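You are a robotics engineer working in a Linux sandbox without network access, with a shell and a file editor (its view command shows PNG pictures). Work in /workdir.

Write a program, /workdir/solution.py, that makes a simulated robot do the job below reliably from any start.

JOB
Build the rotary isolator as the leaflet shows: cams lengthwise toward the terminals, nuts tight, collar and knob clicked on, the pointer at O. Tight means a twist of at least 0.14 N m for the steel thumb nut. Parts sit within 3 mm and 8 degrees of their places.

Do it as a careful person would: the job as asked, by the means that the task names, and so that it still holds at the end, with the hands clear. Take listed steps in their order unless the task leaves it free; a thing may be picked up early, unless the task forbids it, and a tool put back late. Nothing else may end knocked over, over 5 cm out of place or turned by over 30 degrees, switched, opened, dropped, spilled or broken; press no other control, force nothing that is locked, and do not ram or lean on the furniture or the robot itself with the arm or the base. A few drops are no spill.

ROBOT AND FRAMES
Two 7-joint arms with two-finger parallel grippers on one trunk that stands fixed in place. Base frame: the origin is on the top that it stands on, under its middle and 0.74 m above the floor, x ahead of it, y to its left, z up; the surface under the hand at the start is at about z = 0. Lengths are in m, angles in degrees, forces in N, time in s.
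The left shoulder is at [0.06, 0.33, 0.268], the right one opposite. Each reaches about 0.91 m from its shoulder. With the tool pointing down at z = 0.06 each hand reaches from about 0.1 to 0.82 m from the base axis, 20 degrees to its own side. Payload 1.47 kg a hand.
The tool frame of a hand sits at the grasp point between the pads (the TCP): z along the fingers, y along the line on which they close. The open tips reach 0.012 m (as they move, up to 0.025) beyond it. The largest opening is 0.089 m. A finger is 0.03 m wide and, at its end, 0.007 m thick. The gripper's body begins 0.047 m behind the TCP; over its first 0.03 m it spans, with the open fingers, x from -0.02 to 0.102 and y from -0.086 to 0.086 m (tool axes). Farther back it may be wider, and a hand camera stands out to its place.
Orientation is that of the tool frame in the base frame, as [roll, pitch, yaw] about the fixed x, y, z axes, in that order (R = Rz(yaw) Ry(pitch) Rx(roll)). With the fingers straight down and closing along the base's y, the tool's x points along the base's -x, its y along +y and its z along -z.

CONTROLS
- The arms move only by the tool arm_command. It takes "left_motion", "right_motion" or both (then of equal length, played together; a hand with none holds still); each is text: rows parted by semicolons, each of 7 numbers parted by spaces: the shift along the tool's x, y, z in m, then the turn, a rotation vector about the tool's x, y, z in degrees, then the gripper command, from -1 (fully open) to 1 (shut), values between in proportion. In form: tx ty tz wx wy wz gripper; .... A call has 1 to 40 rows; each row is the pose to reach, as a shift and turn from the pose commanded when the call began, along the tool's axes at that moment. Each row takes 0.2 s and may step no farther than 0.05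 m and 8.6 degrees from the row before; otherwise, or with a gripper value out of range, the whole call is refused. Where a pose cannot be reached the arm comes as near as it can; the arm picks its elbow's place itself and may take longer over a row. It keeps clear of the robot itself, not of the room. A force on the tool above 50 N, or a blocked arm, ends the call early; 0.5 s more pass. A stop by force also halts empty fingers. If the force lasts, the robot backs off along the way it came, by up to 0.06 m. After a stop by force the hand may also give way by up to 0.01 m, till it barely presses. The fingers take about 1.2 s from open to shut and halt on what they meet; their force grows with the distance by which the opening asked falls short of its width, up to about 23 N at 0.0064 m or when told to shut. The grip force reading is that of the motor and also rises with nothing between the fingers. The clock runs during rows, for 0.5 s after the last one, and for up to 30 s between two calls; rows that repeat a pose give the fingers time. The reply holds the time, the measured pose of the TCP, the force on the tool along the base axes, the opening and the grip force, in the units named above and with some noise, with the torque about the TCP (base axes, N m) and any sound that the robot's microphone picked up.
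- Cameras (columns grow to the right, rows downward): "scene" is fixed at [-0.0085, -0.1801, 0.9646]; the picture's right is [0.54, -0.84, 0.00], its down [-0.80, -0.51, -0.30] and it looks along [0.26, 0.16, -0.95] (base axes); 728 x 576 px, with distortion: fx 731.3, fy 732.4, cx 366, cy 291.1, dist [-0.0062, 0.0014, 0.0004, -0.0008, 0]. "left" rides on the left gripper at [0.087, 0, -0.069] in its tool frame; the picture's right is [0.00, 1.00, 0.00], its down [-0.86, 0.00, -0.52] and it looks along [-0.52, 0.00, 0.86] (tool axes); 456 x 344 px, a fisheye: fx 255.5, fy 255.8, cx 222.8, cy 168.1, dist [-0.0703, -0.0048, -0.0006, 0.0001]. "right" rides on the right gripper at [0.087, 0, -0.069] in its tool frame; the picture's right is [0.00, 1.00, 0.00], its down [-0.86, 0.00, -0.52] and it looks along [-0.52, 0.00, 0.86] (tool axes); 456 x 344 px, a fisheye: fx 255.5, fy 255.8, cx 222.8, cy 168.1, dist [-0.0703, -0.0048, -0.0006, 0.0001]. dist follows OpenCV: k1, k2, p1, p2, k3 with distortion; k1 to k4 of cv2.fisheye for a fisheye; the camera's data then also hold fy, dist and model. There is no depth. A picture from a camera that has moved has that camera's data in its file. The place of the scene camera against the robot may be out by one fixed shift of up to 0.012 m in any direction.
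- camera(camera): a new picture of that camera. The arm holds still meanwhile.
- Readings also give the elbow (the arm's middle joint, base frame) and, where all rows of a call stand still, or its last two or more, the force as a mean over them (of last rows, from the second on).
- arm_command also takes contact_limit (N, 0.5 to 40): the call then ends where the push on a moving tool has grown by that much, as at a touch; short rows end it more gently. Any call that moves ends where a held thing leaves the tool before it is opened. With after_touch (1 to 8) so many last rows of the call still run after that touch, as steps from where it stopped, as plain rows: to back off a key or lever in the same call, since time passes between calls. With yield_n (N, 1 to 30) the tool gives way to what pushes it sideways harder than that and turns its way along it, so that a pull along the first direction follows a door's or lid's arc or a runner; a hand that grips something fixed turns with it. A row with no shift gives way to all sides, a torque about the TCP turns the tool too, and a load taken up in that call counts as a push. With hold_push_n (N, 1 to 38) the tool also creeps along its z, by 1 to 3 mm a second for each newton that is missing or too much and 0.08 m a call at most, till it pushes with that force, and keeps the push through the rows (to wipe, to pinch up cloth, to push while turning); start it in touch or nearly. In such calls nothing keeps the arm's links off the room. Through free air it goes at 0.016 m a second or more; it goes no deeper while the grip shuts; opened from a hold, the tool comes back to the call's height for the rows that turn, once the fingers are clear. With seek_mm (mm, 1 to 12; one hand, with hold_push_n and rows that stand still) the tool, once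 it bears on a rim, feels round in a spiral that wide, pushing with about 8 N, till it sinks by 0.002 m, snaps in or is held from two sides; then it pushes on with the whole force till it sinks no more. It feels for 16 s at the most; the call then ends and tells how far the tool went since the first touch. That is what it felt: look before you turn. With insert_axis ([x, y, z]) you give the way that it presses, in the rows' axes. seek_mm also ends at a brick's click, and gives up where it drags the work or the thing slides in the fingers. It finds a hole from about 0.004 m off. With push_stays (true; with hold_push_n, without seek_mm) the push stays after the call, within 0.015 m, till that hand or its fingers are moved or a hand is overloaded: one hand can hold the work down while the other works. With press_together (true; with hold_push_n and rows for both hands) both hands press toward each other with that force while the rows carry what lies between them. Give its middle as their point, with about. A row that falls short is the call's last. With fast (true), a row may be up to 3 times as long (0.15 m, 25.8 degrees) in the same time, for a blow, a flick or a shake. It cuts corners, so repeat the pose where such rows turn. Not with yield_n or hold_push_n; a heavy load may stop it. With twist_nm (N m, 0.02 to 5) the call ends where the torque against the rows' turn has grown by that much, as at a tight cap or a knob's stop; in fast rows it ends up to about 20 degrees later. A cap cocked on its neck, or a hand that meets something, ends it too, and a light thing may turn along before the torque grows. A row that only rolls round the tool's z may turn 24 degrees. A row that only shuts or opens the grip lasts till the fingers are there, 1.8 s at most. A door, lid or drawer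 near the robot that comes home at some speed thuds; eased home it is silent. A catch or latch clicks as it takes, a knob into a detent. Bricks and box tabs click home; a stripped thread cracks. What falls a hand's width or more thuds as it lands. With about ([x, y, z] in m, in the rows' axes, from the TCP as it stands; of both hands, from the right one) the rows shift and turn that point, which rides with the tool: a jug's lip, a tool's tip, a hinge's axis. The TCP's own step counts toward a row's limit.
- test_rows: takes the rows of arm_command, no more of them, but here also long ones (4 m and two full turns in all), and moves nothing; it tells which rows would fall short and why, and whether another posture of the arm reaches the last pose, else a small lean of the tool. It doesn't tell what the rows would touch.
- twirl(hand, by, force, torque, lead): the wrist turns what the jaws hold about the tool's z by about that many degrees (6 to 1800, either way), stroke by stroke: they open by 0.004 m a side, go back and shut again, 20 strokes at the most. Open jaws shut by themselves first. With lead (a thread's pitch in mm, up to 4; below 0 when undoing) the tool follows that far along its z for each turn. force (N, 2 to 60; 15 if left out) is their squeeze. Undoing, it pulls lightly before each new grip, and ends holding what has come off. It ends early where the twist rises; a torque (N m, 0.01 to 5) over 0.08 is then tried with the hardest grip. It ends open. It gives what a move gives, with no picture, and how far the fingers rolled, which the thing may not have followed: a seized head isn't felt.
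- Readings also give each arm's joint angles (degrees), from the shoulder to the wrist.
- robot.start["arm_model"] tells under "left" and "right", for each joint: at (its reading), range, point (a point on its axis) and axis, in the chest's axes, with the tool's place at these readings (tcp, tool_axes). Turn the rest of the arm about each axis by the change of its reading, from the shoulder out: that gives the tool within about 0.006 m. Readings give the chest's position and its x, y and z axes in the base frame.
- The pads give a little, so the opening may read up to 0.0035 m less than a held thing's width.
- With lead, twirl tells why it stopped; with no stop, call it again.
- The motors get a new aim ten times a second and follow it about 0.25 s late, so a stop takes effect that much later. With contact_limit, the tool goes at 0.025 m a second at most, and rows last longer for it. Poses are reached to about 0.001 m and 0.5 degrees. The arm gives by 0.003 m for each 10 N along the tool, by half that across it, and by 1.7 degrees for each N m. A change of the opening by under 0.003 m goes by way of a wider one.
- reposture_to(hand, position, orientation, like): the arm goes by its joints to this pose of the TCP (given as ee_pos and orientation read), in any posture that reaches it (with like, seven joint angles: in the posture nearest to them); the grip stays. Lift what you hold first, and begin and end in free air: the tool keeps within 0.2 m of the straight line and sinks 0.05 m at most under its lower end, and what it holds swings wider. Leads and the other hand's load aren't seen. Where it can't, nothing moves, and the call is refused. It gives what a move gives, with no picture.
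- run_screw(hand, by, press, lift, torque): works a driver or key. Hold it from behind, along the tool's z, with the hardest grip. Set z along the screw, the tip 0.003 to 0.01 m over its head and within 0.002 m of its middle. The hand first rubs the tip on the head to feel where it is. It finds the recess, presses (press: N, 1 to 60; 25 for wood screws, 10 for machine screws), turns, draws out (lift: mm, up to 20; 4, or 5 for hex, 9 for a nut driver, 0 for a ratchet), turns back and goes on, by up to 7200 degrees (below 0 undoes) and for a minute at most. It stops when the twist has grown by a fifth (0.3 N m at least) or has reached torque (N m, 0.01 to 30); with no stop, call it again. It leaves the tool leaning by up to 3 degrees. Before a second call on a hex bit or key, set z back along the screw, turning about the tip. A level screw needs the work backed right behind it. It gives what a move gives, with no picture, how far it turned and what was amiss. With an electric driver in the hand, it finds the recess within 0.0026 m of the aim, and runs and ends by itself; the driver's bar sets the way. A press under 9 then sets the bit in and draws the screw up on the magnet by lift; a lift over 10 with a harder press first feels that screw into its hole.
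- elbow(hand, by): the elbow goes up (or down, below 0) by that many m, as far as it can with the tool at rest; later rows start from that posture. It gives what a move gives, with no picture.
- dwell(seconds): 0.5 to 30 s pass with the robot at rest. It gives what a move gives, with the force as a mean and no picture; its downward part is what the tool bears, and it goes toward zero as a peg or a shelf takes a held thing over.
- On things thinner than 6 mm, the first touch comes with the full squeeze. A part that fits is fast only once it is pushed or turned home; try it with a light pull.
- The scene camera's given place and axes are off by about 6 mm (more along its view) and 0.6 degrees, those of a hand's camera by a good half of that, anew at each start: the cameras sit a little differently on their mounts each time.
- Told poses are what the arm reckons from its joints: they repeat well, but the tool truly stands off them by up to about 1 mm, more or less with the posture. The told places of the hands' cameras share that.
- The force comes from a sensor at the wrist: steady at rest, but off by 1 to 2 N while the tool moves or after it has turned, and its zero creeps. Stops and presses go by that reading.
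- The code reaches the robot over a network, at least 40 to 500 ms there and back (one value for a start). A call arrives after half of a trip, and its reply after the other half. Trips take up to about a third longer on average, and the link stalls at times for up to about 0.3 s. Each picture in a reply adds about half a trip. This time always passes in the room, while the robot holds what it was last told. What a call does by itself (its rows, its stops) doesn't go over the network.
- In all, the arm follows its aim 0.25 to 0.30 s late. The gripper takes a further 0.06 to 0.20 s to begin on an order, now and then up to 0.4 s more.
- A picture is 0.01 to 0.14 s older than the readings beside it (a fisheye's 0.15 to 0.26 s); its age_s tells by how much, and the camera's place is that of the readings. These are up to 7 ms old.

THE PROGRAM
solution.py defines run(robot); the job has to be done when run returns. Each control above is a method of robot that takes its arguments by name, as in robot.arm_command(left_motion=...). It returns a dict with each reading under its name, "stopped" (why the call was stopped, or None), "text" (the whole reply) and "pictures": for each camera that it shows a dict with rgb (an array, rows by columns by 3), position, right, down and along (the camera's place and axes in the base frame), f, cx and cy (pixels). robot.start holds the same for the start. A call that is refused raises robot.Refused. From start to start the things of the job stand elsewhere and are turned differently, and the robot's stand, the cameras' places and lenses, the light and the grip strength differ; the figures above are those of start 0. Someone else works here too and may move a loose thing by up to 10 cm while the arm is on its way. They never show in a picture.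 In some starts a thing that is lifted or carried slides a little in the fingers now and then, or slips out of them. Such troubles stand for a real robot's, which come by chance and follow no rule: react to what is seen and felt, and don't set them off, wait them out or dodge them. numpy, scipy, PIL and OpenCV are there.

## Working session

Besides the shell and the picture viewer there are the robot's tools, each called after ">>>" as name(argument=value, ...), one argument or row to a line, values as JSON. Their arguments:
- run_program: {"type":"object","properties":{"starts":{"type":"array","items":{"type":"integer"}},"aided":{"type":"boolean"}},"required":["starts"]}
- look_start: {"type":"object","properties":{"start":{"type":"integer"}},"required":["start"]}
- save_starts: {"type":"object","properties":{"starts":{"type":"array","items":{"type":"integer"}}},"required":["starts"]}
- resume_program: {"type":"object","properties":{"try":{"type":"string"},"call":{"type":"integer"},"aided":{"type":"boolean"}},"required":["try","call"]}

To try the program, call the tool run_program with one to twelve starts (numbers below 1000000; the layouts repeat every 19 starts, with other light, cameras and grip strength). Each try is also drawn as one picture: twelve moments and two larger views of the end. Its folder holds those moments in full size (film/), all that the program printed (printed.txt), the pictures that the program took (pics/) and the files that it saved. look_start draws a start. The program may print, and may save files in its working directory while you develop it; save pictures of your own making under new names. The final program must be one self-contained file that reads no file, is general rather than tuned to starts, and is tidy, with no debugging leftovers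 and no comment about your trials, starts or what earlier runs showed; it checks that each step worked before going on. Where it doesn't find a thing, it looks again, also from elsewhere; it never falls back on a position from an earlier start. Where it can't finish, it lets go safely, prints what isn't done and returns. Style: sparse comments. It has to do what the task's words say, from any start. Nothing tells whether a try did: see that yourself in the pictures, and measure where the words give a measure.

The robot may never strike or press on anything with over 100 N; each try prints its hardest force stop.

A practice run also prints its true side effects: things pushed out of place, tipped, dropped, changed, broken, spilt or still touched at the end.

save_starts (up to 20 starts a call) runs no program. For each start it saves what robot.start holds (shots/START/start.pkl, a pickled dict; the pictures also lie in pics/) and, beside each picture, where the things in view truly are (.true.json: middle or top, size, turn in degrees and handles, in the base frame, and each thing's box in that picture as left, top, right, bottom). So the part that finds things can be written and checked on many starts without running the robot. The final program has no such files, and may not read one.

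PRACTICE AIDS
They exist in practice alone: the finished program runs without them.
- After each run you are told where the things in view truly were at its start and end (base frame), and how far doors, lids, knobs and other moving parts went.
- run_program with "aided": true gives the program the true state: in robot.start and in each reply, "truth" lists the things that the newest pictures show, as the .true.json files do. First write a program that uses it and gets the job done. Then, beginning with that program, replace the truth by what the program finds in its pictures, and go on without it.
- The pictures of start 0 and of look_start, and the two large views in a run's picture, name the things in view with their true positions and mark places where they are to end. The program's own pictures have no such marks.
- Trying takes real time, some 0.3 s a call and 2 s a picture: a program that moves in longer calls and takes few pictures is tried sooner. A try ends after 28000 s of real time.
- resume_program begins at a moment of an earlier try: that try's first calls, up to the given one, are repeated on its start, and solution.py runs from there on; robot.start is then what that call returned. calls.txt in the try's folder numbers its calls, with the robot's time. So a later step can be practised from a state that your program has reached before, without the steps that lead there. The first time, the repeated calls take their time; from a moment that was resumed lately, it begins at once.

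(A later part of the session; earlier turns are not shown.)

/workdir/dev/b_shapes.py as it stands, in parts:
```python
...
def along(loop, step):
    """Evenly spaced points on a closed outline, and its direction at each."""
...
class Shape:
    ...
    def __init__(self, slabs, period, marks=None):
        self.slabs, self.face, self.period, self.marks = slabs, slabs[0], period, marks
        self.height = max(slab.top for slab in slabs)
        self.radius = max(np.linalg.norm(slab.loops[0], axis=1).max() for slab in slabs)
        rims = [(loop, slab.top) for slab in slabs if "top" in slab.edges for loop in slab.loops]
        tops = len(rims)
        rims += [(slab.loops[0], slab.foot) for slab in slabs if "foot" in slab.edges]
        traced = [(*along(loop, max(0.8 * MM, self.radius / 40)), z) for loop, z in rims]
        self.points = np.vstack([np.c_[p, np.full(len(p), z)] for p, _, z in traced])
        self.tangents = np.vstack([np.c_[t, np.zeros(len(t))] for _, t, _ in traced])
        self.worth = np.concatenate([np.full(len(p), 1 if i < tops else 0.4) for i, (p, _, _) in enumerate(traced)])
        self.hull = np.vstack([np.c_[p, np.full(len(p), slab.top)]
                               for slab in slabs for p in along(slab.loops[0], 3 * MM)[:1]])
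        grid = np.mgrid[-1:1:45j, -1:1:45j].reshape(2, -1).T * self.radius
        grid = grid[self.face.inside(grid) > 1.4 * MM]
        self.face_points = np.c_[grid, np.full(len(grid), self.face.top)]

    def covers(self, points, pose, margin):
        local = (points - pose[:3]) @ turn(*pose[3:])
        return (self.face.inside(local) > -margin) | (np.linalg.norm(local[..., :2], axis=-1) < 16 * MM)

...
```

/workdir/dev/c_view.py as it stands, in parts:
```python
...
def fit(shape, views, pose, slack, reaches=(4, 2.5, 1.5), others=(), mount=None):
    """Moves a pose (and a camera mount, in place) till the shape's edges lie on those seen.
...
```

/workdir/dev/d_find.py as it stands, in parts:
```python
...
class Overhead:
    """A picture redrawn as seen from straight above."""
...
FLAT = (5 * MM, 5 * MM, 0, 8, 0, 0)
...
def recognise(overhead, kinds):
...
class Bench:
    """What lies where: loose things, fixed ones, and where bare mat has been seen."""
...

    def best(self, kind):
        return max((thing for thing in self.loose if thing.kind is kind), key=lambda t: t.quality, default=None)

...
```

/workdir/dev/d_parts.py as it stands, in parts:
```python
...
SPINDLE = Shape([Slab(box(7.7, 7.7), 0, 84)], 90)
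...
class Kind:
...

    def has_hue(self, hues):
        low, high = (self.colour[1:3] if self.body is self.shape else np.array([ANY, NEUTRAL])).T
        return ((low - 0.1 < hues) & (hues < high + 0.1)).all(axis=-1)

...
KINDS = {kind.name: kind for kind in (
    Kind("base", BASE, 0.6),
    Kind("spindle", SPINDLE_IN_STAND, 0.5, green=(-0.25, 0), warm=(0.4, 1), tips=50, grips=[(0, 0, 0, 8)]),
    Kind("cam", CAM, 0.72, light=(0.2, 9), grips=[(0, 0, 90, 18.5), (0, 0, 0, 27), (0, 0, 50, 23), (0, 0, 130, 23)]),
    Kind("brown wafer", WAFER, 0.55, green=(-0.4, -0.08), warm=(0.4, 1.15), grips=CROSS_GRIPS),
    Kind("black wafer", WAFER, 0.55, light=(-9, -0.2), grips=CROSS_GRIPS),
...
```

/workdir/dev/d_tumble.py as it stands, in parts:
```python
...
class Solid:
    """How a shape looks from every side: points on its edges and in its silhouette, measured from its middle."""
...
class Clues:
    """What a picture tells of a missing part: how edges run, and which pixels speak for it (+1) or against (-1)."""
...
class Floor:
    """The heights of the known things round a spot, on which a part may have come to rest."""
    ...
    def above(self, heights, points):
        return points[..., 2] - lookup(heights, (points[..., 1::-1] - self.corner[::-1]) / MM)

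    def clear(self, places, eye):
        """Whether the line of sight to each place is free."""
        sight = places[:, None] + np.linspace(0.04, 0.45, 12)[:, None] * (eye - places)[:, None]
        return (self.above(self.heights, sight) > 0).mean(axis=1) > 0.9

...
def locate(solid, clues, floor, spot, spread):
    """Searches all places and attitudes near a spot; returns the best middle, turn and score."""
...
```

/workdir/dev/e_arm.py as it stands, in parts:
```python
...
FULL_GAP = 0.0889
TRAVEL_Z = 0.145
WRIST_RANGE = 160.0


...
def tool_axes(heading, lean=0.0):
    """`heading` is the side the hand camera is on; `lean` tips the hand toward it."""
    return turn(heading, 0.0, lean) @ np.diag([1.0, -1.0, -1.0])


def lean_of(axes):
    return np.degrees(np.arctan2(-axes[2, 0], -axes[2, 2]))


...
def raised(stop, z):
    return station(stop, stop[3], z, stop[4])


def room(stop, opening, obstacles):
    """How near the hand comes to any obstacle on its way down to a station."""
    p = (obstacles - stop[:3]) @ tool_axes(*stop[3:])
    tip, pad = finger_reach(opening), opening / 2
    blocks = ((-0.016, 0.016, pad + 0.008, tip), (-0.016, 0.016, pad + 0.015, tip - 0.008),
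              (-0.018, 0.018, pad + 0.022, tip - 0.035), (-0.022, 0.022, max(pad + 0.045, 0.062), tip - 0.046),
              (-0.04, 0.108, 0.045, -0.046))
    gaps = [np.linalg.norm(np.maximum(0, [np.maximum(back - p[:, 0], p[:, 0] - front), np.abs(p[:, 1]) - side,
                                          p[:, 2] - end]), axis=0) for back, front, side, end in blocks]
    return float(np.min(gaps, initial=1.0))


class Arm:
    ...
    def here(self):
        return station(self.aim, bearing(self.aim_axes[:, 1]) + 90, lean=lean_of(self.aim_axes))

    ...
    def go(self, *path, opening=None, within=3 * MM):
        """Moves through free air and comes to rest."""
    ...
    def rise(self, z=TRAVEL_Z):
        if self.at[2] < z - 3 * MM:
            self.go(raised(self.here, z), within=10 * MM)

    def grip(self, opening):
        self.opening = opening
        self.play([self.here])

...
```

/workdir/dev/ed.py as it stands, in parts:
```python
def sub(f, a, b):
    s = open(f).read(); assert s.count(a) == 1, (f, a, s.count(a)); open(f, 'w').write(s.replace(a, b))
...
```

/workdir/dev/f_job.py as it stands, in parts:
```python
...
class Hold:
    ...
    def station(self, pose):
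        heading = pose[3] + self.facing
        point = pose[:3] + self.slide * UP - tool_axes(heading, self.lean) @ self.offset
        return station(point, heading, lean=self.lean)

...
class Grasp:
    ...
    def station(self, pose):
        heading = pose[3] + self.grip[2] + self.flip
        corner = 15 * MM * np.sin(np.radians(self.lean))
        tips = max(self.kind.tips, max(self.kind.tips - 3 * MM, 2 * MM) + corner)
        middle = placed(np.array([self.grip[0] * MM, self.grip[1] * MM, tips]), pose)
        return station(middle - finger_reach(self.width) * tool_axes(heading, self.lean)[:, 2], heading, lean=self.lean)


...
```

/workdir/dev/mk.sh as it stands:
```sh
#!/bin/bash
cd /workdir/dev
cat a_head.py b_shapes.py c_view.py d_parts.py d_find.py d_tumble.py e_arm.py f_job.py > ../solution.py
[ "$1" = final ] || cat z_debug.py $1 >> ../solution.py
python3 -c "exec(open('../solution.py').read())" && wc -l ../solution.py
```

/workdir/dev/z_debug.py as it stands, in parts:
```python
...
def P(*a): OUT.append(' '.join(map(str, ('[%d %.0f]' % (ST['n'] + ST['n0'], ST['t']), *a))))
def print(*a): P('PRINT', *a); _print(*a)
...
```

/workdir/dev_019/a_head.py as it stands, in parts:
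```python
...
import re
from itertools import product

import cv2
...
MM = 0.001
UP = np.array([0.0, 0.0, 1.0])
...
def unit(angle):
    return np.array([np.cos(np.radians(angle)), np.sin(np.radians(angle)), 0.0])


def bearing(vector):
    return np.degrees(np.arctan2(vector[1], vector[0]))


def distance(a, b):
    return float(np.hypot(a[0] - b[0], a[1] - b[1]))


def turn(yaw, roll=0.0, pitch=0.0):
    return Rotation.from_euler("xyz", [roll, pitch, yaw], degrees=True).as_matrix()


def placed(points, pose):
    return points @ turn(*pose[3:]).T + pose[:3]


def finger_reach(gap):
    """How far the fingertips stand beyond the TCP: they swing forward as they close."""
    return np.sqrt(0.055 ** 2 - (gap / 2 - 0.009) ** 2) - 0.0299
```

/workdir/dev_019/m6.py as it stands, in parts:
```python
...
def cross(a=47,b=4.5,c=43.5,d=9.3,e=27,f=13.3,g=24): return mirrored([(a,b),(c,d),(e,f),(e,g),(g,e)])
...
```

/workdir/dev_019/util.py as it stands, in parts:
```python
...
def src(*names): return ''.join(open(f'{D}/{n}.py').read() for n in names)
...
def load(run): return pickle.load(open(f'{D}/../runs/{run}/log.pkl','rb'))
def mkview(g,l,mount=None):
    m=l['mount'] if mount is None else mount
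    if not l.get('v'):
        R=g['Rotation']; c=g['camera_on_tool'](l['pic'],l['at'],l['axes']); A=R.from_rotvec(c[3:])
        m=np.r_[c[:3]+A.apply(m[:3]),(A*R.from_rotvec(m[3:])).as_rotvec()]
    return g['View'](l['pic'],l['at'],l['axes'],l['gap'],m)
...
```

```bash
cd /workdir/dev; cat ed.py util.py mkresume.py t19.py; cp -r /workdir/dev /workdir/dev_028; python3 -c "import scipy; print(scipy.__version__)"; ls /workdir; ls /workdir/runs 2>/dev/null | tail -5
```

```text
def sub(f, a, b):
    s = open(f).read(); assert s.count(a) == 1, (f, a, s.count(a)); open(f, 'w').write(s.replace(a, b))
def between(f, a, b, new):
    s = open(f).read(); assert s.count(a) == 1, (f, a, s.count(a)); i = s.index(a); j = s.index(b, i); open(f, 'w').write(s[:i] + new + s[j:])
import pickle, numpy as np, cv2, os
D=os.path.dirname(os.path.abspath(__file__))
def src(*names): return ''.join(open(f'{D}/{n}.py').read() for n in names)
def overlay(g, view, shape, pose, others=(), z=5, half=None, flip=True):
    P=g['placed'](shape.points,np.array(pose,float)); uv=view.project(P); seen=view.visible(shape,np.array(pose,float),shape.points,others)
    c=(uv.min(0)+uv.max(0))/2; half=half or int((uv.max(0)-uv.min(0)).max()/2+8)
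    S=400; z=S/(2*half)
    M=np.array([[z,0,S/2-z*c[0]],[0,z,S/2-z*c[1]]])
    if flip: M=np.array([[-z,0,S/2+z*c[0]],[0,-z,S/2+z*c[1]]])
    im=cv2.warpAffine(np.ascontiguousarray(view.lens['rgb'][...,::-1]),M,(S,S),flags=cv2.INTER_CUBIC)
    for p in uv[seen]: cv2.circle(im,tuple(np.int32(16*(M@[*p,1]))),14,(255,255,0),-1,cv2.LINE_AA,4)
    return im
def sheet(ims,n=5,name='a',S=400):
    ims=[cv2.resize(i,(S,S),interpolation=cv2.INTER_AREA) for i in ims]
    while len(ims)%n: ims.append(np.zeros_like(ims[0]))
    cv2.imwrite(f'{D}/../v/{name}.png',np.vstack([np.hstack(ims[i:i+n]) for i in range(0,len(ims),n)]))
def load(run): return pickle.load(open(f'{D}/../runs/{run}/log.pkl','rb'))
def mkview(g,l,mount=None):
    m=l['mount'] if mount is None else mount
    if not l.get('v'):
        R=g['Rotation']; c=g['camera_on_tool'](l['pic'],l['at'],l['axes']); A=R.from_rotvec(c[3:])
        m=np.r_[c[:3]+A.apply(m[:3]),(A*R.from_rotvec(m[3:])).as_rotvec()]
    return g['View'](l['pic'],l['at'],l['axes'],l['gap'],m)
def raw(l): return np.ascontiguousarray(l['pic']['rgb'][::-1,::-1,::-1])
"""usage: mkresume.py RUN STEP [extra.py] -> solution.py that resumes RUN at STEP; prints the call number"""
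import sys, pickle, base64, zlib, subprocess
run, step = sys.argv[1], int(sys.argv[2])
raw = [s for s in pickle.load(open(f'/workdir/runs/{run}/snaps.pkl', 'rb')) if 13 - len(pickle.loads(s)['wanted']) == step][0]
open('/workdir/dev/_resume.py', 'w').write('''
import base64 as _b, zlib as _z
_S = _pk.loads(_z.decompress(_b.b64decode(%r)))
ST['n0'] = _S['n']
def _ai(self, robot, name): vars(self).update(_S['arms'][name]); self.robot = robot; self.reply = _S['replies'][name]
Arm.__init__ = _ai
def _survey(s):
    b = s.bench; s.wanted = _S['wanted']; s.base = {a: _S['base'][a.name] for a in s.arms}
    b.loose = [Thing(KINDS[k], p, q) for k, p, q in _S['loose']]; b.fixed = [(globals()[n], p) for n, p in _S['fixed']]
    b.last_place = {KINDS[k]: p for k, p in _S['last'].items()}; b.bare = np.unpackbits(_S['bare'])[:b.bare.size].reshape(b.bare.shape) > 0
Job.survey = _survey
''' % base64.b64encode(zlib.compress(raw)) + (open(sys.argv[3]).read() if len(sys.argv) > 3 else ''))
subprocess.run(['/workdir/dev/mk.sh', '_resume.py']); print('call', pickle.loads(raw)['n'])
from t16 import *
import glob,sys
def cases():
    out=[]
    for r in sorted(glob.glob(D+'/../runs/028*')):
        L=load(r.split('/')[-1]); cur=None
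        for l in L:
            if l['tag']=='lost': cur=dict(run=r[-7:],lost=l,name=str(l['name']),views=[]); out.append(cur)
            elif l['tag']=='inspect': cur['views'].append(l); cur['t']=l['target']
    return [c for c in out if c['views']]
if __name__=='__main__':
    C=cases(); pickle.dump(C,open('cases.pkl','wb')); print(len(C))
    ims=[]
    for i,c in enumerate(C):
        if c['name'] not in sys.argv[1].split(','): continue
        t=c['t']
        if t['tilt']<2 and t['foot_top_z'][0]<.001 and len(ims)>6: continue
        for k in range(3):
            im=crop(c['views'][k],np.array(t['centre']),float(sys.argv[2]),200) if k<len(c['views']) else np.zeros((200,200,3),np.uint8)
            if k==0: cv2.putText(im,'%d t%d'%(i,t['tilt']),(3,16),0,.55,(0,255,255),1)
            ims.append(im)
    sheet(ims[:72],9,S=200)
1.16.1
dev
dev_019
dev_028
pics
runs
shots
solution.py
start0
v
028_start14
028_start17
028_start2
028_start4
028_start7
```

View /workdir/start0/pics/000_scene.png

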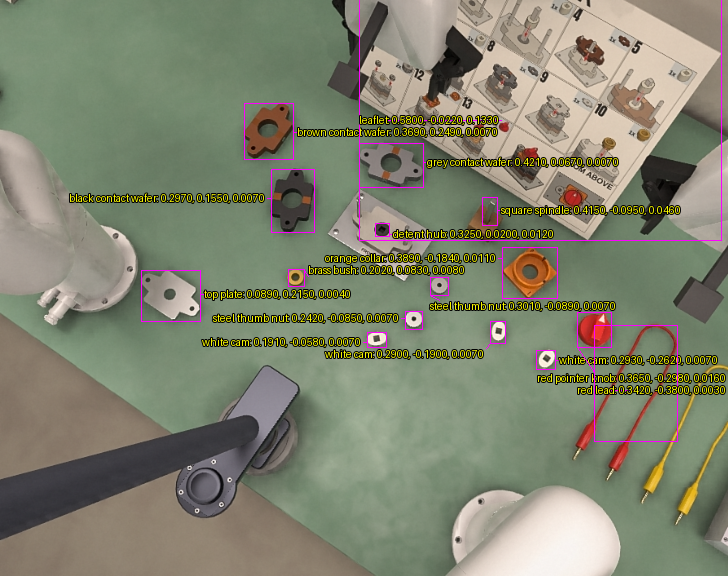

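```bash
cd /workdir/dev; diff -rq /workdir/dev /workdir/dev_028 | head
python3 - <<'EOF'
from ed import *
# ---- shapes: points all over the walls
sub('b_shapes.py', '''        grid = np.mgrid[-1:1:45j, -1:1:45j]''', '''        self.skin = np.vstack([np.c_[p, np.full(len(p), z)] for slab in slabs for p in along(slab.loops[0], 2 * MM)[:1]
                               for z in np.linspace(slab.foot, slab.top, int((slab.top - slab.foot) / (2 * MM)) + 2)])
        grid = np.mgrid[-1:1:45j, -1:1:45j]''')
sub('a_head.py', '''from itertools import product
''', '''from functools import cached_property
from itertools import product
''')
sub('a_head.py', '''def placed(points, pose):''', '''def pose_of(point, spin):
    roll, pitch, yaw = Rotation.from_matrix(spin).as_euler("xyz", degrees=True)
    return np.array([*point, yaw, roll, pitch])


def tilt_of(spin):
    return np.degrees(np.arccos(np.clip(spin[2, 2], -1, 1)))


def placed(points, pose):''')
sub('d_parts.py', '''    def has_hue(self, hues):''', '''    @cached_property
    def solid(self):
        return Solid(self.body)

    def has_hue(self, hues):''')
sub('d_find.py', '''    def best(self, kind):''', '''    def vacate(self, shape, pose):
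        self.bare |= shape.covers(self.cells, pose, 12 * MM)

    def best(self, kind):''')
sub('d_tumble.py', '''    def clear(self, places, eye):''', '''    def tops(self):
        cells = np.argwhere(self.heights[::3, ::3] > 0) * 3
        return np.c_[cells * MM + self.corner, self.heights[tuple(cells.T)]]

    def clear(self, places, eye):''')
# ---- arm
sub('e_arm.py', '''WRIST_RANGE = 160.0
''', '''HIGH_Z = 0.19
WRIST_RANGE = 160.0
LEANS = (-65, 25)
''')
sub('e_arm.py', '''def room(stop, opening, obstacles):
    """How near the hand comes to any obstacle on its way down to a station."""
    p = (obstacles - stop[:3]) @ tool_axes(*stop[3:])
    tip, pad = finger_reach(opening), opening / 2
''', '''def overhead(stop, z):
    """The way to a point above a station: the hand only leans back once it is there."""
    return [station(stop, stop[3], z)] * bool(stop[4] < -5) + [raised(stop, z)]


def pad_drop(lean):
    """How far the lower corner of a fingertip hangs below its middle."""
    return 15 * MM * abs(np.sin(np.radians(lean)))


def room(stop, opening, obstacles, closing_to=None):
    """How near the hand comes to any obstacle on its way down to a station."""
    p = (obstacles - stop[:3]) @ tool_axes(*stop[3:])
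    tip, pad = finger_reach(closing_to or opening), opening / 2
''')
sub('e_arm.py', '''            self.go(raised(self.here, z), within=10 * MM)

''', '''            self.go(raised(self.here, z), within=10 * MM)
        if self.here[4] < -5:
            self.go(station(self.aim, self.here[3]), within=10 * MM)

''')
EOF
cat > e_stray.py <<'EOF'
# ---------------------------------------------------------------- taking hold of a tumbled part

def columns(points, spot):
    """Obstacles with the space beneath them filled in; sparser away from a spot."""
    away = np.linalg.norm(points[:, :2] - spot[:2], axis=1)
    points = points[away < 0.3]
    points = np.vstack([points * [1, 1, share] for share in np.linspace(0.08, 1, 12)])
    grain = np.where(np.linalg.norm(points[:, :2] - spot[:2], axis=1) < 0.07, 2.5 * MM, 12 * MM)[:, None]
    return points[::-1][np.unique(np.c_[np.rint(points / grain), grain][::-1], axis=0, return_index=True)[1]]


class Stray:
    """A part in any attitude, as found in some views."""

    def __init__(self, kind, views, bench, spot, spread):
        self.kind, self.shape, self.views, self.floor = kind, kind.body, views, Floor(bench, spot)
        clues = [Clues(view, kind, bench) for view in views]
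        self.middle, spin, self.score = locate(kind.solid, clues, self.floor, spot, spread)
        self.skin = self.shape.skin - kind.solid.middle
        # A single slab is the same either way up.
        self.spins = sorted([spin, spin * [1, -1, -1]][:1 + (len(self.shape.slabs) == 1)], key=tilt_of)
        points = self.skin @ spin.T + self.middle
        self.top = points[:, 2].max()
        self.on_mat = points[:, 2].min() < 3 * MM and self.floor.above(self.floor.heights, points * [1, 1, 0]).min() == 0
        self.level = self.on_mat and self.shape is SPINDLE and self.top < 13 * MM
        if self.level:
            self.middle[2], flat = 3.85 * MM, turn(bearing(spin[:, 2]), 0, 89.9)
            self.spins = [flat, flat * [1, -1, -1]]

    def at_rest(self):
        """The part as a loose thing, if it stands the right way up on the mat."""
        if not self.on_mat or tilt_of(self.spins[0]) > 25 or self.shape is SPINDLE:
            return None
        things = [thing for view in self.views for thing in recognise(Overhead(view, self.middle, 0.11), [self.kind])
                  if distance(thing.pose, self.middle) < 6 * MM and fit(self.shape, self.views, thing.pose, FLAT)[1] > 0.5]
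        return max(things, key=lambda thing: thing.quality, default=None)

    def squared(self, spin, closing):
        """The attitude once jaws have closed along a line, and how far they turned the part."""
        local = closing @ spin
        face = max(np.eye(3) if self.shape.period else (UP, unit(bearing(local))), key=lambda f: abs(f @ local))
        face = spin @ face * np.sign(face @ local)
        angle = np.arccos(min(1, face @ closing))
        return Rotation.from_rotvec(np.cross(face, closing) / np.sinc(angle / np.pi)).as_matrix() @ spin, np.degrees(angle)

    def holds(self, heading, lean):
        """Ways to grip it with the hand in one attitude, as (cost, station, width, opening, spin)."""
        axes, outcomes = tool_axes(heading, lean), []
        for spin in self.spins:
            spin, askew = self.squared(spin, axes[:, 1])
            final = np.clip(lean_of(spin.T @ axes), *LEANS)
            outcomes.append((tilt_of(tool_axes(0, final) @ axes.T @ spin), askew, final, spin))
        tilt, askew, final, spin = min(outcomes, key=lambda outcome: outcome[0])
        lying, gripped, down = self.skin @ self.spins[0].T @ axes, self.skin @ spin.T @ axes, -tool_axes(0, final)[2]
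        for shift, rise in product((0, 8, -8, 20, -20, 31, -31), (-12, -6, 0, 6)):
            tip = self.middle + shift * MM * unit(heading) + rise * MM * UP
            tip[2] = max(tip[2], 1.5 * MM + pad_drop(lean))
            p, q = (points - (tip - self.middle) @ axes for points in (gripped, lying))
            between = p[(np.abs(p[:, 0]) < 15 * MM) & (p[:, 2] < 0) & (p[:, 2] > -30 * MM)]
            passed = q[np.abs(q[:, 0]) < 17 * MM + 4 * pad_drop(lean)]
            if len(between) < 4 or len(passed) < 4:
                continue
            contacts = [between[y > y.max() - 0.7 * MM].mean(axis=0) for y in (between[:, 1], -between[:, 1])]
            purchase = min(min(15 * MM - abs(c[0]), -c[2]) for c in contacts)
            width, opening = np.ptp(between[:, 1]), 2 * np.abs(passed[:, 1]).max() + 9 * MM
            if purchase > 1.2 * MM and opening < FULL_GAP:
                fall = max(0, pad_drop(final) - (p @ down).max())
                cost = (tilt / 8 + askew / 3 + abs(lean) / 30 + abs(final) / 60 + 1200 * max(0, 5 * MM - purchase)
                        + 300 * fall + 60 * abs(shift) * MM + 150 * (opening - width))
                yield cost, station(tip - finger_reach(width) * axes[:, 2], heading, lean=lean), width, opening, spin

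    def grips(self, obstacles):
        """All ways to grip it that leave the hand room, the better the more upright it can then be set down."""
        obstacles = columns(np.vstack([obstacles, self.floor.tops()]), self.middle)
        found = []
        for by, lean in product(range(0, 360, 10), (-60, -40, -20, 0, 12, 25)):
            holds = sorted(self.holds(bearing(self.spins[0][:, 2]) + by, lean), key=lambda hold: hold[0])
            for cost, stop, width, opening, spin in holds[:8]:
                spare = room(stop, opening, obstacles, width)
                opening = min(FULL_GAP, opening + np.clip(spare - 2 * MM, 0, 8 * MM))
                if spare > 0.5 * MM:
                    found.append((cost + 1000 * max(0, 6 * MM - spare), stop, width, opening, spin))
        return found


EOF
sed -i 's/e_arm.py f_job.py/e_arm.py e_stray.py f_job.py/' mk.sh
cat > t23.py <<'EOF'
from util import *
import sys,time
g={}; exec(src('a_head','b_shapes','c_view','d_parts','d_find','d_tumble','e_arm','e_stray'),g); globals().update(g)
np.set_printoptions(suppress=True,precision=1,linewidth=200)
C=pickle.load(open('cases.pkl','rb'))
def bench_of(c):
    b=Bench(); l=c['lost']; b.bare=np.unpackbits(l['bare'])[:b.bare.size].reshape(b.bare.shape)>0
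    b.fixed=[(g[n],p) for n,p in l['known'] if not (n=='WAFER' and not any('wafer' in t['name'] and distance(t['centre'],p)<.01 for v in [l]+c['views'] for t in v['truth']))]
    return b
def one(i):
    c=C[i]; k=KINDS[c['name']]; t=c['t']; b=bench_of(c); t0=time.time()
    views=[mkview(g,l) for l in c['views']]
    s=Stray(k,views,b,np.array(t['centre'])+[.008,-.008,0],.02); t1=time.time()
    r=s.at_rest(); 
    txt='%2d %-11s true tilt %3d foot %2.0f | tilt %3.0f sc %.2f err %2.0f mat %d lvl %d '%(i,c['name'],t['tilt'],t['foot_top_z'][0]*1000,tilt_of(s.spins[0]),s.score,1000*np.linalg.norm(s.middle-t['centre']),s.on_mat,s.level)
    if r: return txt+'REST %.2f'%fit(s.shape,views,r.pose,FLAT)[1]
    b.bare|=np.linalg.norm(b.cells-s.middle*[1,1,0],axis=2)<k.solid.radius+.012
    G=sorted(s.grips(b.obstacles()),key=lambda x:x[0])
    if not G: return txt+'NO GRIP'
    cost,stop,w,o,spin=G[0]; ax=tool_axes(*stop[3:]); fin=np.clip(lean_of(spin.T@ax),*LEANS)
    return txt+'n %4d cost %4.1f lean %3.0f>%3.0f left %3.0f w %.0f o %.0f tip %s (%.0f s)'%(len(G),cost,stop[4],fin,tilt_of(tool_axes(0,fin)@ax.T@spin),w*1000,o*1000,1000*(stop[:3]+finger_reach(w)*ax[:,2]-s.middle)@turn(stop[3]),time.time()-t1)
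if __name__=='__main__':
    from multiprocessing import Pool
    ids=[int(a) for a in sys.argv[1:]] or sorted(range(len(C)),key=lambda i:C[i]['name'])
    with Pool(2) as P: res=P.map(one,ids,chunksize=max(1,len(ids)//8))
    for r in res: print(r)
EOF
export OMP_NUM_THREADS=1 OPENBLAS_NUM_THREADS=1; time python3 t23.py
```

```text
21 black wafer true tilt  10 foot -2 | tilt  11 sc 0.88 err  1 mat 0 lvl 0 n  264 cost  7.4 lean   0> -4 left   0 w 54 o 71 tip [0. 0. 0.] (1 s)
 8 brown wafer true tilt   9 foot  0 | tilt   8 sc 1.02 err  1 mat 0 lvl 0 n  327 cost  2.4 lean   0> -8 left   0 w 54 o 72 tip [ 0.  0. -6.] (1 s)
13 bush        true tilt   0 foot  0 | tilt  10 sc 0.63 err  1 mat 0 lvl 0 n  177 cost  6.1 lean -20>-25 left   0 w 22 o 37 tip [ 0.   0.  -2.1] (1 s)
14 bush        true tilt  67 foot -3 | tilt  66 sc 0.78 err  0 mat 1 lvl 0 n  923 cost  6.3 lean -20>-65 left  21 w 22 o 39 tip [ 8.   0.  -3.3] (1 s)
25 bush        true tilt   0 foot  0 | tilt   1 sc 0.90 err  1 mat 1 lvl 0 REST 0.72
26 bush        true tilt  67 foot -5 | tilt  66 sc 0.74 err  1 mat 1 lvl 0 n  932 cost  6.6 lean -20>-65 left  21 w 22 o 38 tip [ 8.   0.  -4.4] (1 s)
38 bush        true tilt   0 foot  0 | tilt   3 sc 0.84 err  0 mat 1 lvl 0 REST 0.83
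39 bush        true tilt  90 foot -4 | tilt  90 sc 0.67 err  1 mat 1 lvl 0 n  985 cost  7.3 lean  25>-65 left   0 w 22 o 34 tip [ 8.   0.  -3.2] (1 s)
49 bush        true tilt   0 foot 20 | tilt  14 sc 0.42 err  2 mat 0 lvl 0 n   87 cost  7.1 lean   0> -9 left   0 w 22 o 39 tip [8. 0. 0.] (1 s)
57 bush        true tilt   0 foot  0 | tilt  17 sc 0.71 err  2 mat 0 lvl 0 n  118 cost  7.8 lean   0> 13 left   0 w 22 o 37 tip [8. 0. 0.] (1 s)
66 bush        true tilt   0 foot  0 | tilt   1 sc 0.93 err  1 mat 1 lvl 0 REST 0.67
 3 cam         true tilt   0 foot  0 | tilt   1 sc 0.96 err  1 mat 1 lvl 0 REST 0.72
 4 cam         true tilt   0 foot  0 | tilt   1 sc 1.01 err  1 mat 1 lvl 0 REST 0.83
 7 cam         true tilt   0 foot  4 | tilt   4 sc 0.51 err  1 mat 0 lvl 0 n   27 cost 11.3 lean -20>-21 left   0 w 27 o 37 tip [-8.  -0.  -4.9] (1 s)
 9 cam         true tilt   0 foot  0 | tilt   3 sc 0.98 err  1 mat 1 lvl 0 REST 0.72
10 cam         true tilt  90 foot 14 | tilt  88 sc 0.50 err  2 mat 0 lvl 0 n  723 cost 10.6 lean   0>-65 left  23 w 27 o 38 tip [ 8.  0. -6.] (1 s)
15 cam         true tilt   0 foot  0 | tilt   3 sc 0.98 err  1 mat 1 lvl 0 REST 0.67
16 cam         true tilt 180 foot  0 | tilt   2 sc 0.81 err  1 mat 1 lvl 0 REST 0.62
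20 cam         true tilt   0 foot  0 | tilt   1 sc 0.91 err  1 mat 1 lvl 0 REST 0.68
22 cam         true tilt 180 foot  0 | tilt   3 sc 0.94 err  2 mat 1 lvl 0 REST 0.61
27 cam         true tilt  90 foot  0 | tilt  89 sc 0.71 err  1 mat 1 lvl 0 n  375 cost 13.7 lean   0> 25 left  90 w 14 o 28 tip [-8.  0. -6.] (1 s)
32 cam         true tilt  90 foot  0 | tilt  88 sc 0.78 err  1 mat 1 lvl 0 n 1520 cost  6.2 lean   0>-65 left  23 w 27 o 44 tip [ 8.  -0.  -8.2] (1 s)
34 cam         true tilt  90 foot  0 | tilt  80 sc 0.81 err  3 mat 1 lvl 0 n   11 cost 21.4 lean   0>-65 left  15 w 27 o 34 tip [ 8. -0.  0.] (1 s)
40 cam         true tilt   0 foot 20 | tilt   1 sc 0.52 err  1 mat 0 lvl 0 n  105 cost  4.0 lean   0>  1 left   0 w 27 o 41 tip [0. 0. 0.] (1 s)
43 cam         true tilt   0 foot  0 | tilt   2 sc 0.99 err  0 mat 1 lvl 0 REST 0.79
44 cam         true tilt   0 foot  0 | tilt   2 sc 0.97 err  1 mat 1 lvl 0 REST 0.84
45 cam         true tilt   0 foot  0 | tilt  30 sc 0.20 err  9 mat 0 lvl 0 n  210 cost 11.7 lean  12>-15 left   0 w 27 o 40 tip [ 8. -0. -0.] (1 s)
46 cam         true tilt  90 foot  0 | tilt  90 sc 0.93 err  1 mat 1 lvl 0 n 1087 cost  9.7 lean -60> 25 left   5 w 27 o 40 tip [ 8. -0.  6.] (1 s)
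50 cam         true tilt  90 foot  0 | tilt  88 sc 0.77 err  2 mat 1 lvl 0 n 1418 cost  8.3 lean  12>-65 left  11 w 27 o 44 tip [ 8. -0. -6.] (1 s)
53 cam         true tilt 180 foot  0 | tilt   2 sc 0.96 err  1 mat 1 lvl 0 REST 0.82
54 cam         true tilt  10 foot -1 | tilt  13 sc 0.88 err  1 mat 0 lvl 0 n  255 cost  6.2 lean  12>  2 left   0 w 18 o 34 tip [0. 0. 0.] (1 s)
62 cam         true tilt 180 foot  0 | tilt   2 sc 0.96 err  1 mat 1 lvl 0 REST 0.76
63 cam         true tilt   0 foot  0 | tilt   1 sc 0.96 err  2 mat 1 lvl 0 REST 0.79
67 cam         true tilt   0 foot 20 | tilt   4 sc 0.50 err  1 mat 0 lvl 0 n   98 cost  4.3 lean   0> -1 left   0 w 27 o 42 tip [0. 0. 0.] (1 s)
72 cam         true tilt   0 foot  0 | tilt   2 sc 0.92 err  1 mat 1 lvl 0 REST 0.66
73 cam         true tilt  90 foot  0 | tilt  80 sc 0.81 err  2 mat 1 lvl 0 n 1379 cost  6.7 lean  12>-65 left   3 w 27 o 44 tip [ 8. -0. -6.] (1 s)
 6 collar      true tilt  14 foot  0 | tilt  11 sc 1.14 err  1 mat 0 lvl 0 n  136 cost  4.2 lean   0>-11 left   0 w 56 o 71 tip [  0.   0. -12.] (1 s)
18 collar      true tilt 180 foot  0 | tilt 179 sc 0.83 err  2 mat 0 lvl 0 n   88 cost 18.4 lean -60> 25 left  96 w 56 o 74 tip [-8.   0.   2.1] (1 s)
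29 collar      true tilt 104 foot -3 | tilt 104 sc 0.45 err  2 mat 0 lvl 0 n  307 cost  9.8 lean   0>-65 left  39 w 52 o 64 tip [0. 0. 6.] (1 s)
59 collar      true tilt  90 foot  0 | tilt  89 sc 0.58 err  1 mat 0 lvl 0 n 1419 cost  4.7 lean  25>-64 left   0 w 56 o 74 tip [0. 0. 6.] (1 s)
69 collar      true tilt  27 foot  0 | tilt  26 sc 0.78 err  1 mat 0 lvl 0 n  171 cost  2.8 lean  25> -1 left   0 w 52 o 65 tip [  0.   0. -12.] (2 s)
33 grey wafer  true tilt  10 foot -2 | tilt  11 sc 0.98 err  1 mat 0 lvl 0 n  672 cost  5.2 lean   0> -6 left   0 w 54 o 73 tip [ 0.  0. -6.] (1 s)
 5 knob        true tilt 130 foot -11 | tilt 129 sc 0.91 err  0 mat 1 lvl 0 n  766 cost  9.0 lean  25>-65 left  39 w 43 o 58 tip [ 0.  0. -0.] (1 s)
17 knob        true tilt 130 foot -11 | tilt 130 sc 0.83 err  0 mat 1 lvl 0 n  292 cost 13.7 lean -20>-65 left  85 w 43 o 57 tip [0. 0. 0.] (1 s)
28 knob        true tilt 130 foot -11 | tilt 129 sc 0.65 err  3 mat 0 lvl 0 n  383 cost  9.0 lean  25>-65 left  39 w 43 o 56 tip [0. 0. 0.] (1 s)
41 knob        true tilt 122 foot -15 | tilt 124 sc 0.72 err  1 mat 0 lvl 0 n  449 cost 19.2 lean -40>-65 left  99 w 43 o 53 tip [0. 0. 6.] (1 s)
51 knob        true tilt 130 foot -11 | tilt 129 sc 0.86 err  1 mat 1 lvl 0 n 1229 cost  8.6 lean  25>-65 left  39 w 43 o 59 tip [ 0.  0. -6.] (1 s)
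58 knob        true tilt  37 foot -1 | tilt  36 sc 0.81 err  2 mat 0 lvl 0 n  580 cost  4.7 lean -20> 16 left   0 w 43 o 55 tip [  0.   0. -12.] (1 s)
68 knob        true tilt 180 foot  0 | tilt 178 sc 0.79 err  0 mat 1 lvl 0 n 1661 cost 14.2 lean  25>-65 left  88 w 43 o 60 tip [ 0.   0.  -8.3] (1 s)
 1 nut         true tilt   0 foot  0 | tilt   5 sc 0.75 err  1 mat 1 lvl 0 REST 0.81
 2 nut         true tilt   0 foot  0 | tilt  17 sc 0.66 err  2 mat 0 lvl 0 n   29 cost  9.8 lean -40>-23 left   0 w 22 o 35 tip [0. 0. 6.] (1 s)
12 nut         true tilt   0 foot 20 | tilt  14 sc 0.24 err  2 mat 0 lvl 0 n  107 cost  3.1 lean   0>-14 left   0 w 22 o 36 tip [0. 0. 0.] (1 s)
19 nut         true tilt  90 foot -3 | tilt 129 sc 0.45 err  3 mat 1 lvl 0 n  105 cost 25.6 lean  25> 25 left 129 w 22 o 31 tip [ 0.   0.  -4.6] (1 s)
24 nut         true tilt   0 foot 20 | tilt  14 sc 0.32 err  2 mat 0 lvl 0 n   97 cost  5.7 lean   0>-12 left   0 w 22 o 36 tip [0. 0. 0.] (2 s)
30 nut         true tilt   0 foot  0 | tilt   3 sc 0.77 err  1 mat 1 lvl 0 REST 0.64
31 nut         true tilt 180 foot  0 | tilt 177 sc 0.86 err  1 mat 1 lvl 0 n 1419 cost 17.0 lean   0>-65 left 112 w 22 o 39 tip [ 8.  -0.  -6.3] (1 s)
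37 nut         true tilt  90 foot -2 | tilt  89 sc 0.40 err  1 mat 1 lvl 0 n  739 cost  8.6 lean  25>-64 left   0 w 22 o 35 tip [-8.  0.  0.] (1 s)
42 nut         true tilt 180 foot  0 | tilt 175 sc 0.93 err  2 mat 1 lvl 0 n  237 cost 18.2 lean   0>-65 left 112 w 22 o 38 tip [ 8.  -0.  -7.1] (1 s)
52 nut         true tilt   0 foot 35 | tilt  23 sc 0.10 err 16 mat 0 lvl 0 n   74 cost  7.9 lean  12>-11 left   0 w 22 o 34 tip [8. 0. 0.] (1 s)
56 nut         true tilt 180 foot  0 | tilt 175 sc 0.80 err  2 mat 1 lvl 0 n    2 cost 27.0 lean -40> 25 left 120 w 22 o 31 tip [8. 0. 6.] (1 s)
60 nut         true tilt   0 foot  0 | tilt   3 sc 0.76 err  1 mat 1 lvl 0 REST 0.70
61 nut         true tilt  90 foot -4 | tilt  89 sc 0.33 err  1 mat 1 lvl 0 n  355 cost  8.8 lean  25>-64 left   0 w 22 o 36 tip [-8.  0.  0.] (1 s)
65 nut         true tilt 180 foot  0 | tilt 179 sc 0.83 err  1 mat 1 lvl 0 n  773 cost 17.5 lean   0>-65 left 114 w 22 o 36 tip [ 8. -0. -6.] (1 s)
70 nut         true tilt   0 foot  0 | tilt   6 sc 0.74 err  1 mat 1 lvl 0 REST 0.71
71 nut         true tilt  90 foot -2 | tilt  90 sc 0.42 err  1 mat 1 lvl 0 n 1587 cost  5.0 lean  12>-65 left  13 w 22 o 39 tip [ 8.  -0.  -7.3] (1 s)
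 0 spindle     true tilt  93 foot  0 | tilt  86 sc 1.03 err  1 mat 0 lvl 0 n  143 cost  8.1 lean  25>-65 left   4 w 8 o 20 tip [-8.   0.   1.3] (1 s)
11 spindle     true tilt  94 foot  0 | tilt  86 sc 0.56 err  0 mat 0 lvl 0 n   28 cost 27.4 lean  25>-62 left   0 w 8 o 46 tip [20.  -0.  -0.1] (1 s)
23 spindle     true tilt  90 foot  0 | tilt  90 sc 0.89 err  1 mat 0 lvl 0 n   56 cost  8.6 lean -60> 25 left   5 w 8 o 20 tip [-8. -0. 10.] (1 s)
36 spindle     true tilt  90 foot  0 | tilt  90 sc 1.21 err  0 mat 1 lvl 1 n  151 cost  7.1 lean  25>-65 left   0 w 8 o 21 tip [-0.  0.  6.] (1 s)
48 spindle     true tilt  90 foot  0 | tilt  89 sc 0.92 err  1 mat 0 lvl 0 n   16 cost 23.0 lean -60> 25 left   5 w 8 o 45 tip [-8.  -0.   9.5] (1 s)
55 spindle     true tilt  85 foot  0 | tilt  88 sc 0.63 err  1 mat 0 lvl 0 n   42 cost 13.6 lean  25>-65 left   2 w 8 o 17 tip [ 8.  -0.  -0.9] (1 s)
64 spindle     true tilt  90 foot  0 | tilt  90 sc 1.04 err  0 mat 1 lvl 1 n   58 cost  7.9 lean -60> 25 left   5 w 8 o 21 tip [-8.  -0.  10.6] (1 s)
35 top plate   true tilt 142 foot  0 | tilt  39 sc 0.66 err  1 mat 0 lvl 0 n    4 cost 11.7 lean   0> 25 left  14 w 54 o 66 tip [31.  0.  6.] (1 s)
47 top plate   true tilt 171 foot -2 | tilt   8 sc 1.10 err  1 mat 0 lvl 0 n   68 cost  6.1 lean   0> -6 left   0 w 54 o 72 tip [31. -0. -6.] (1 s)
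real	3m58.813s
user	7m25.121s
sys	0m7.102s
```

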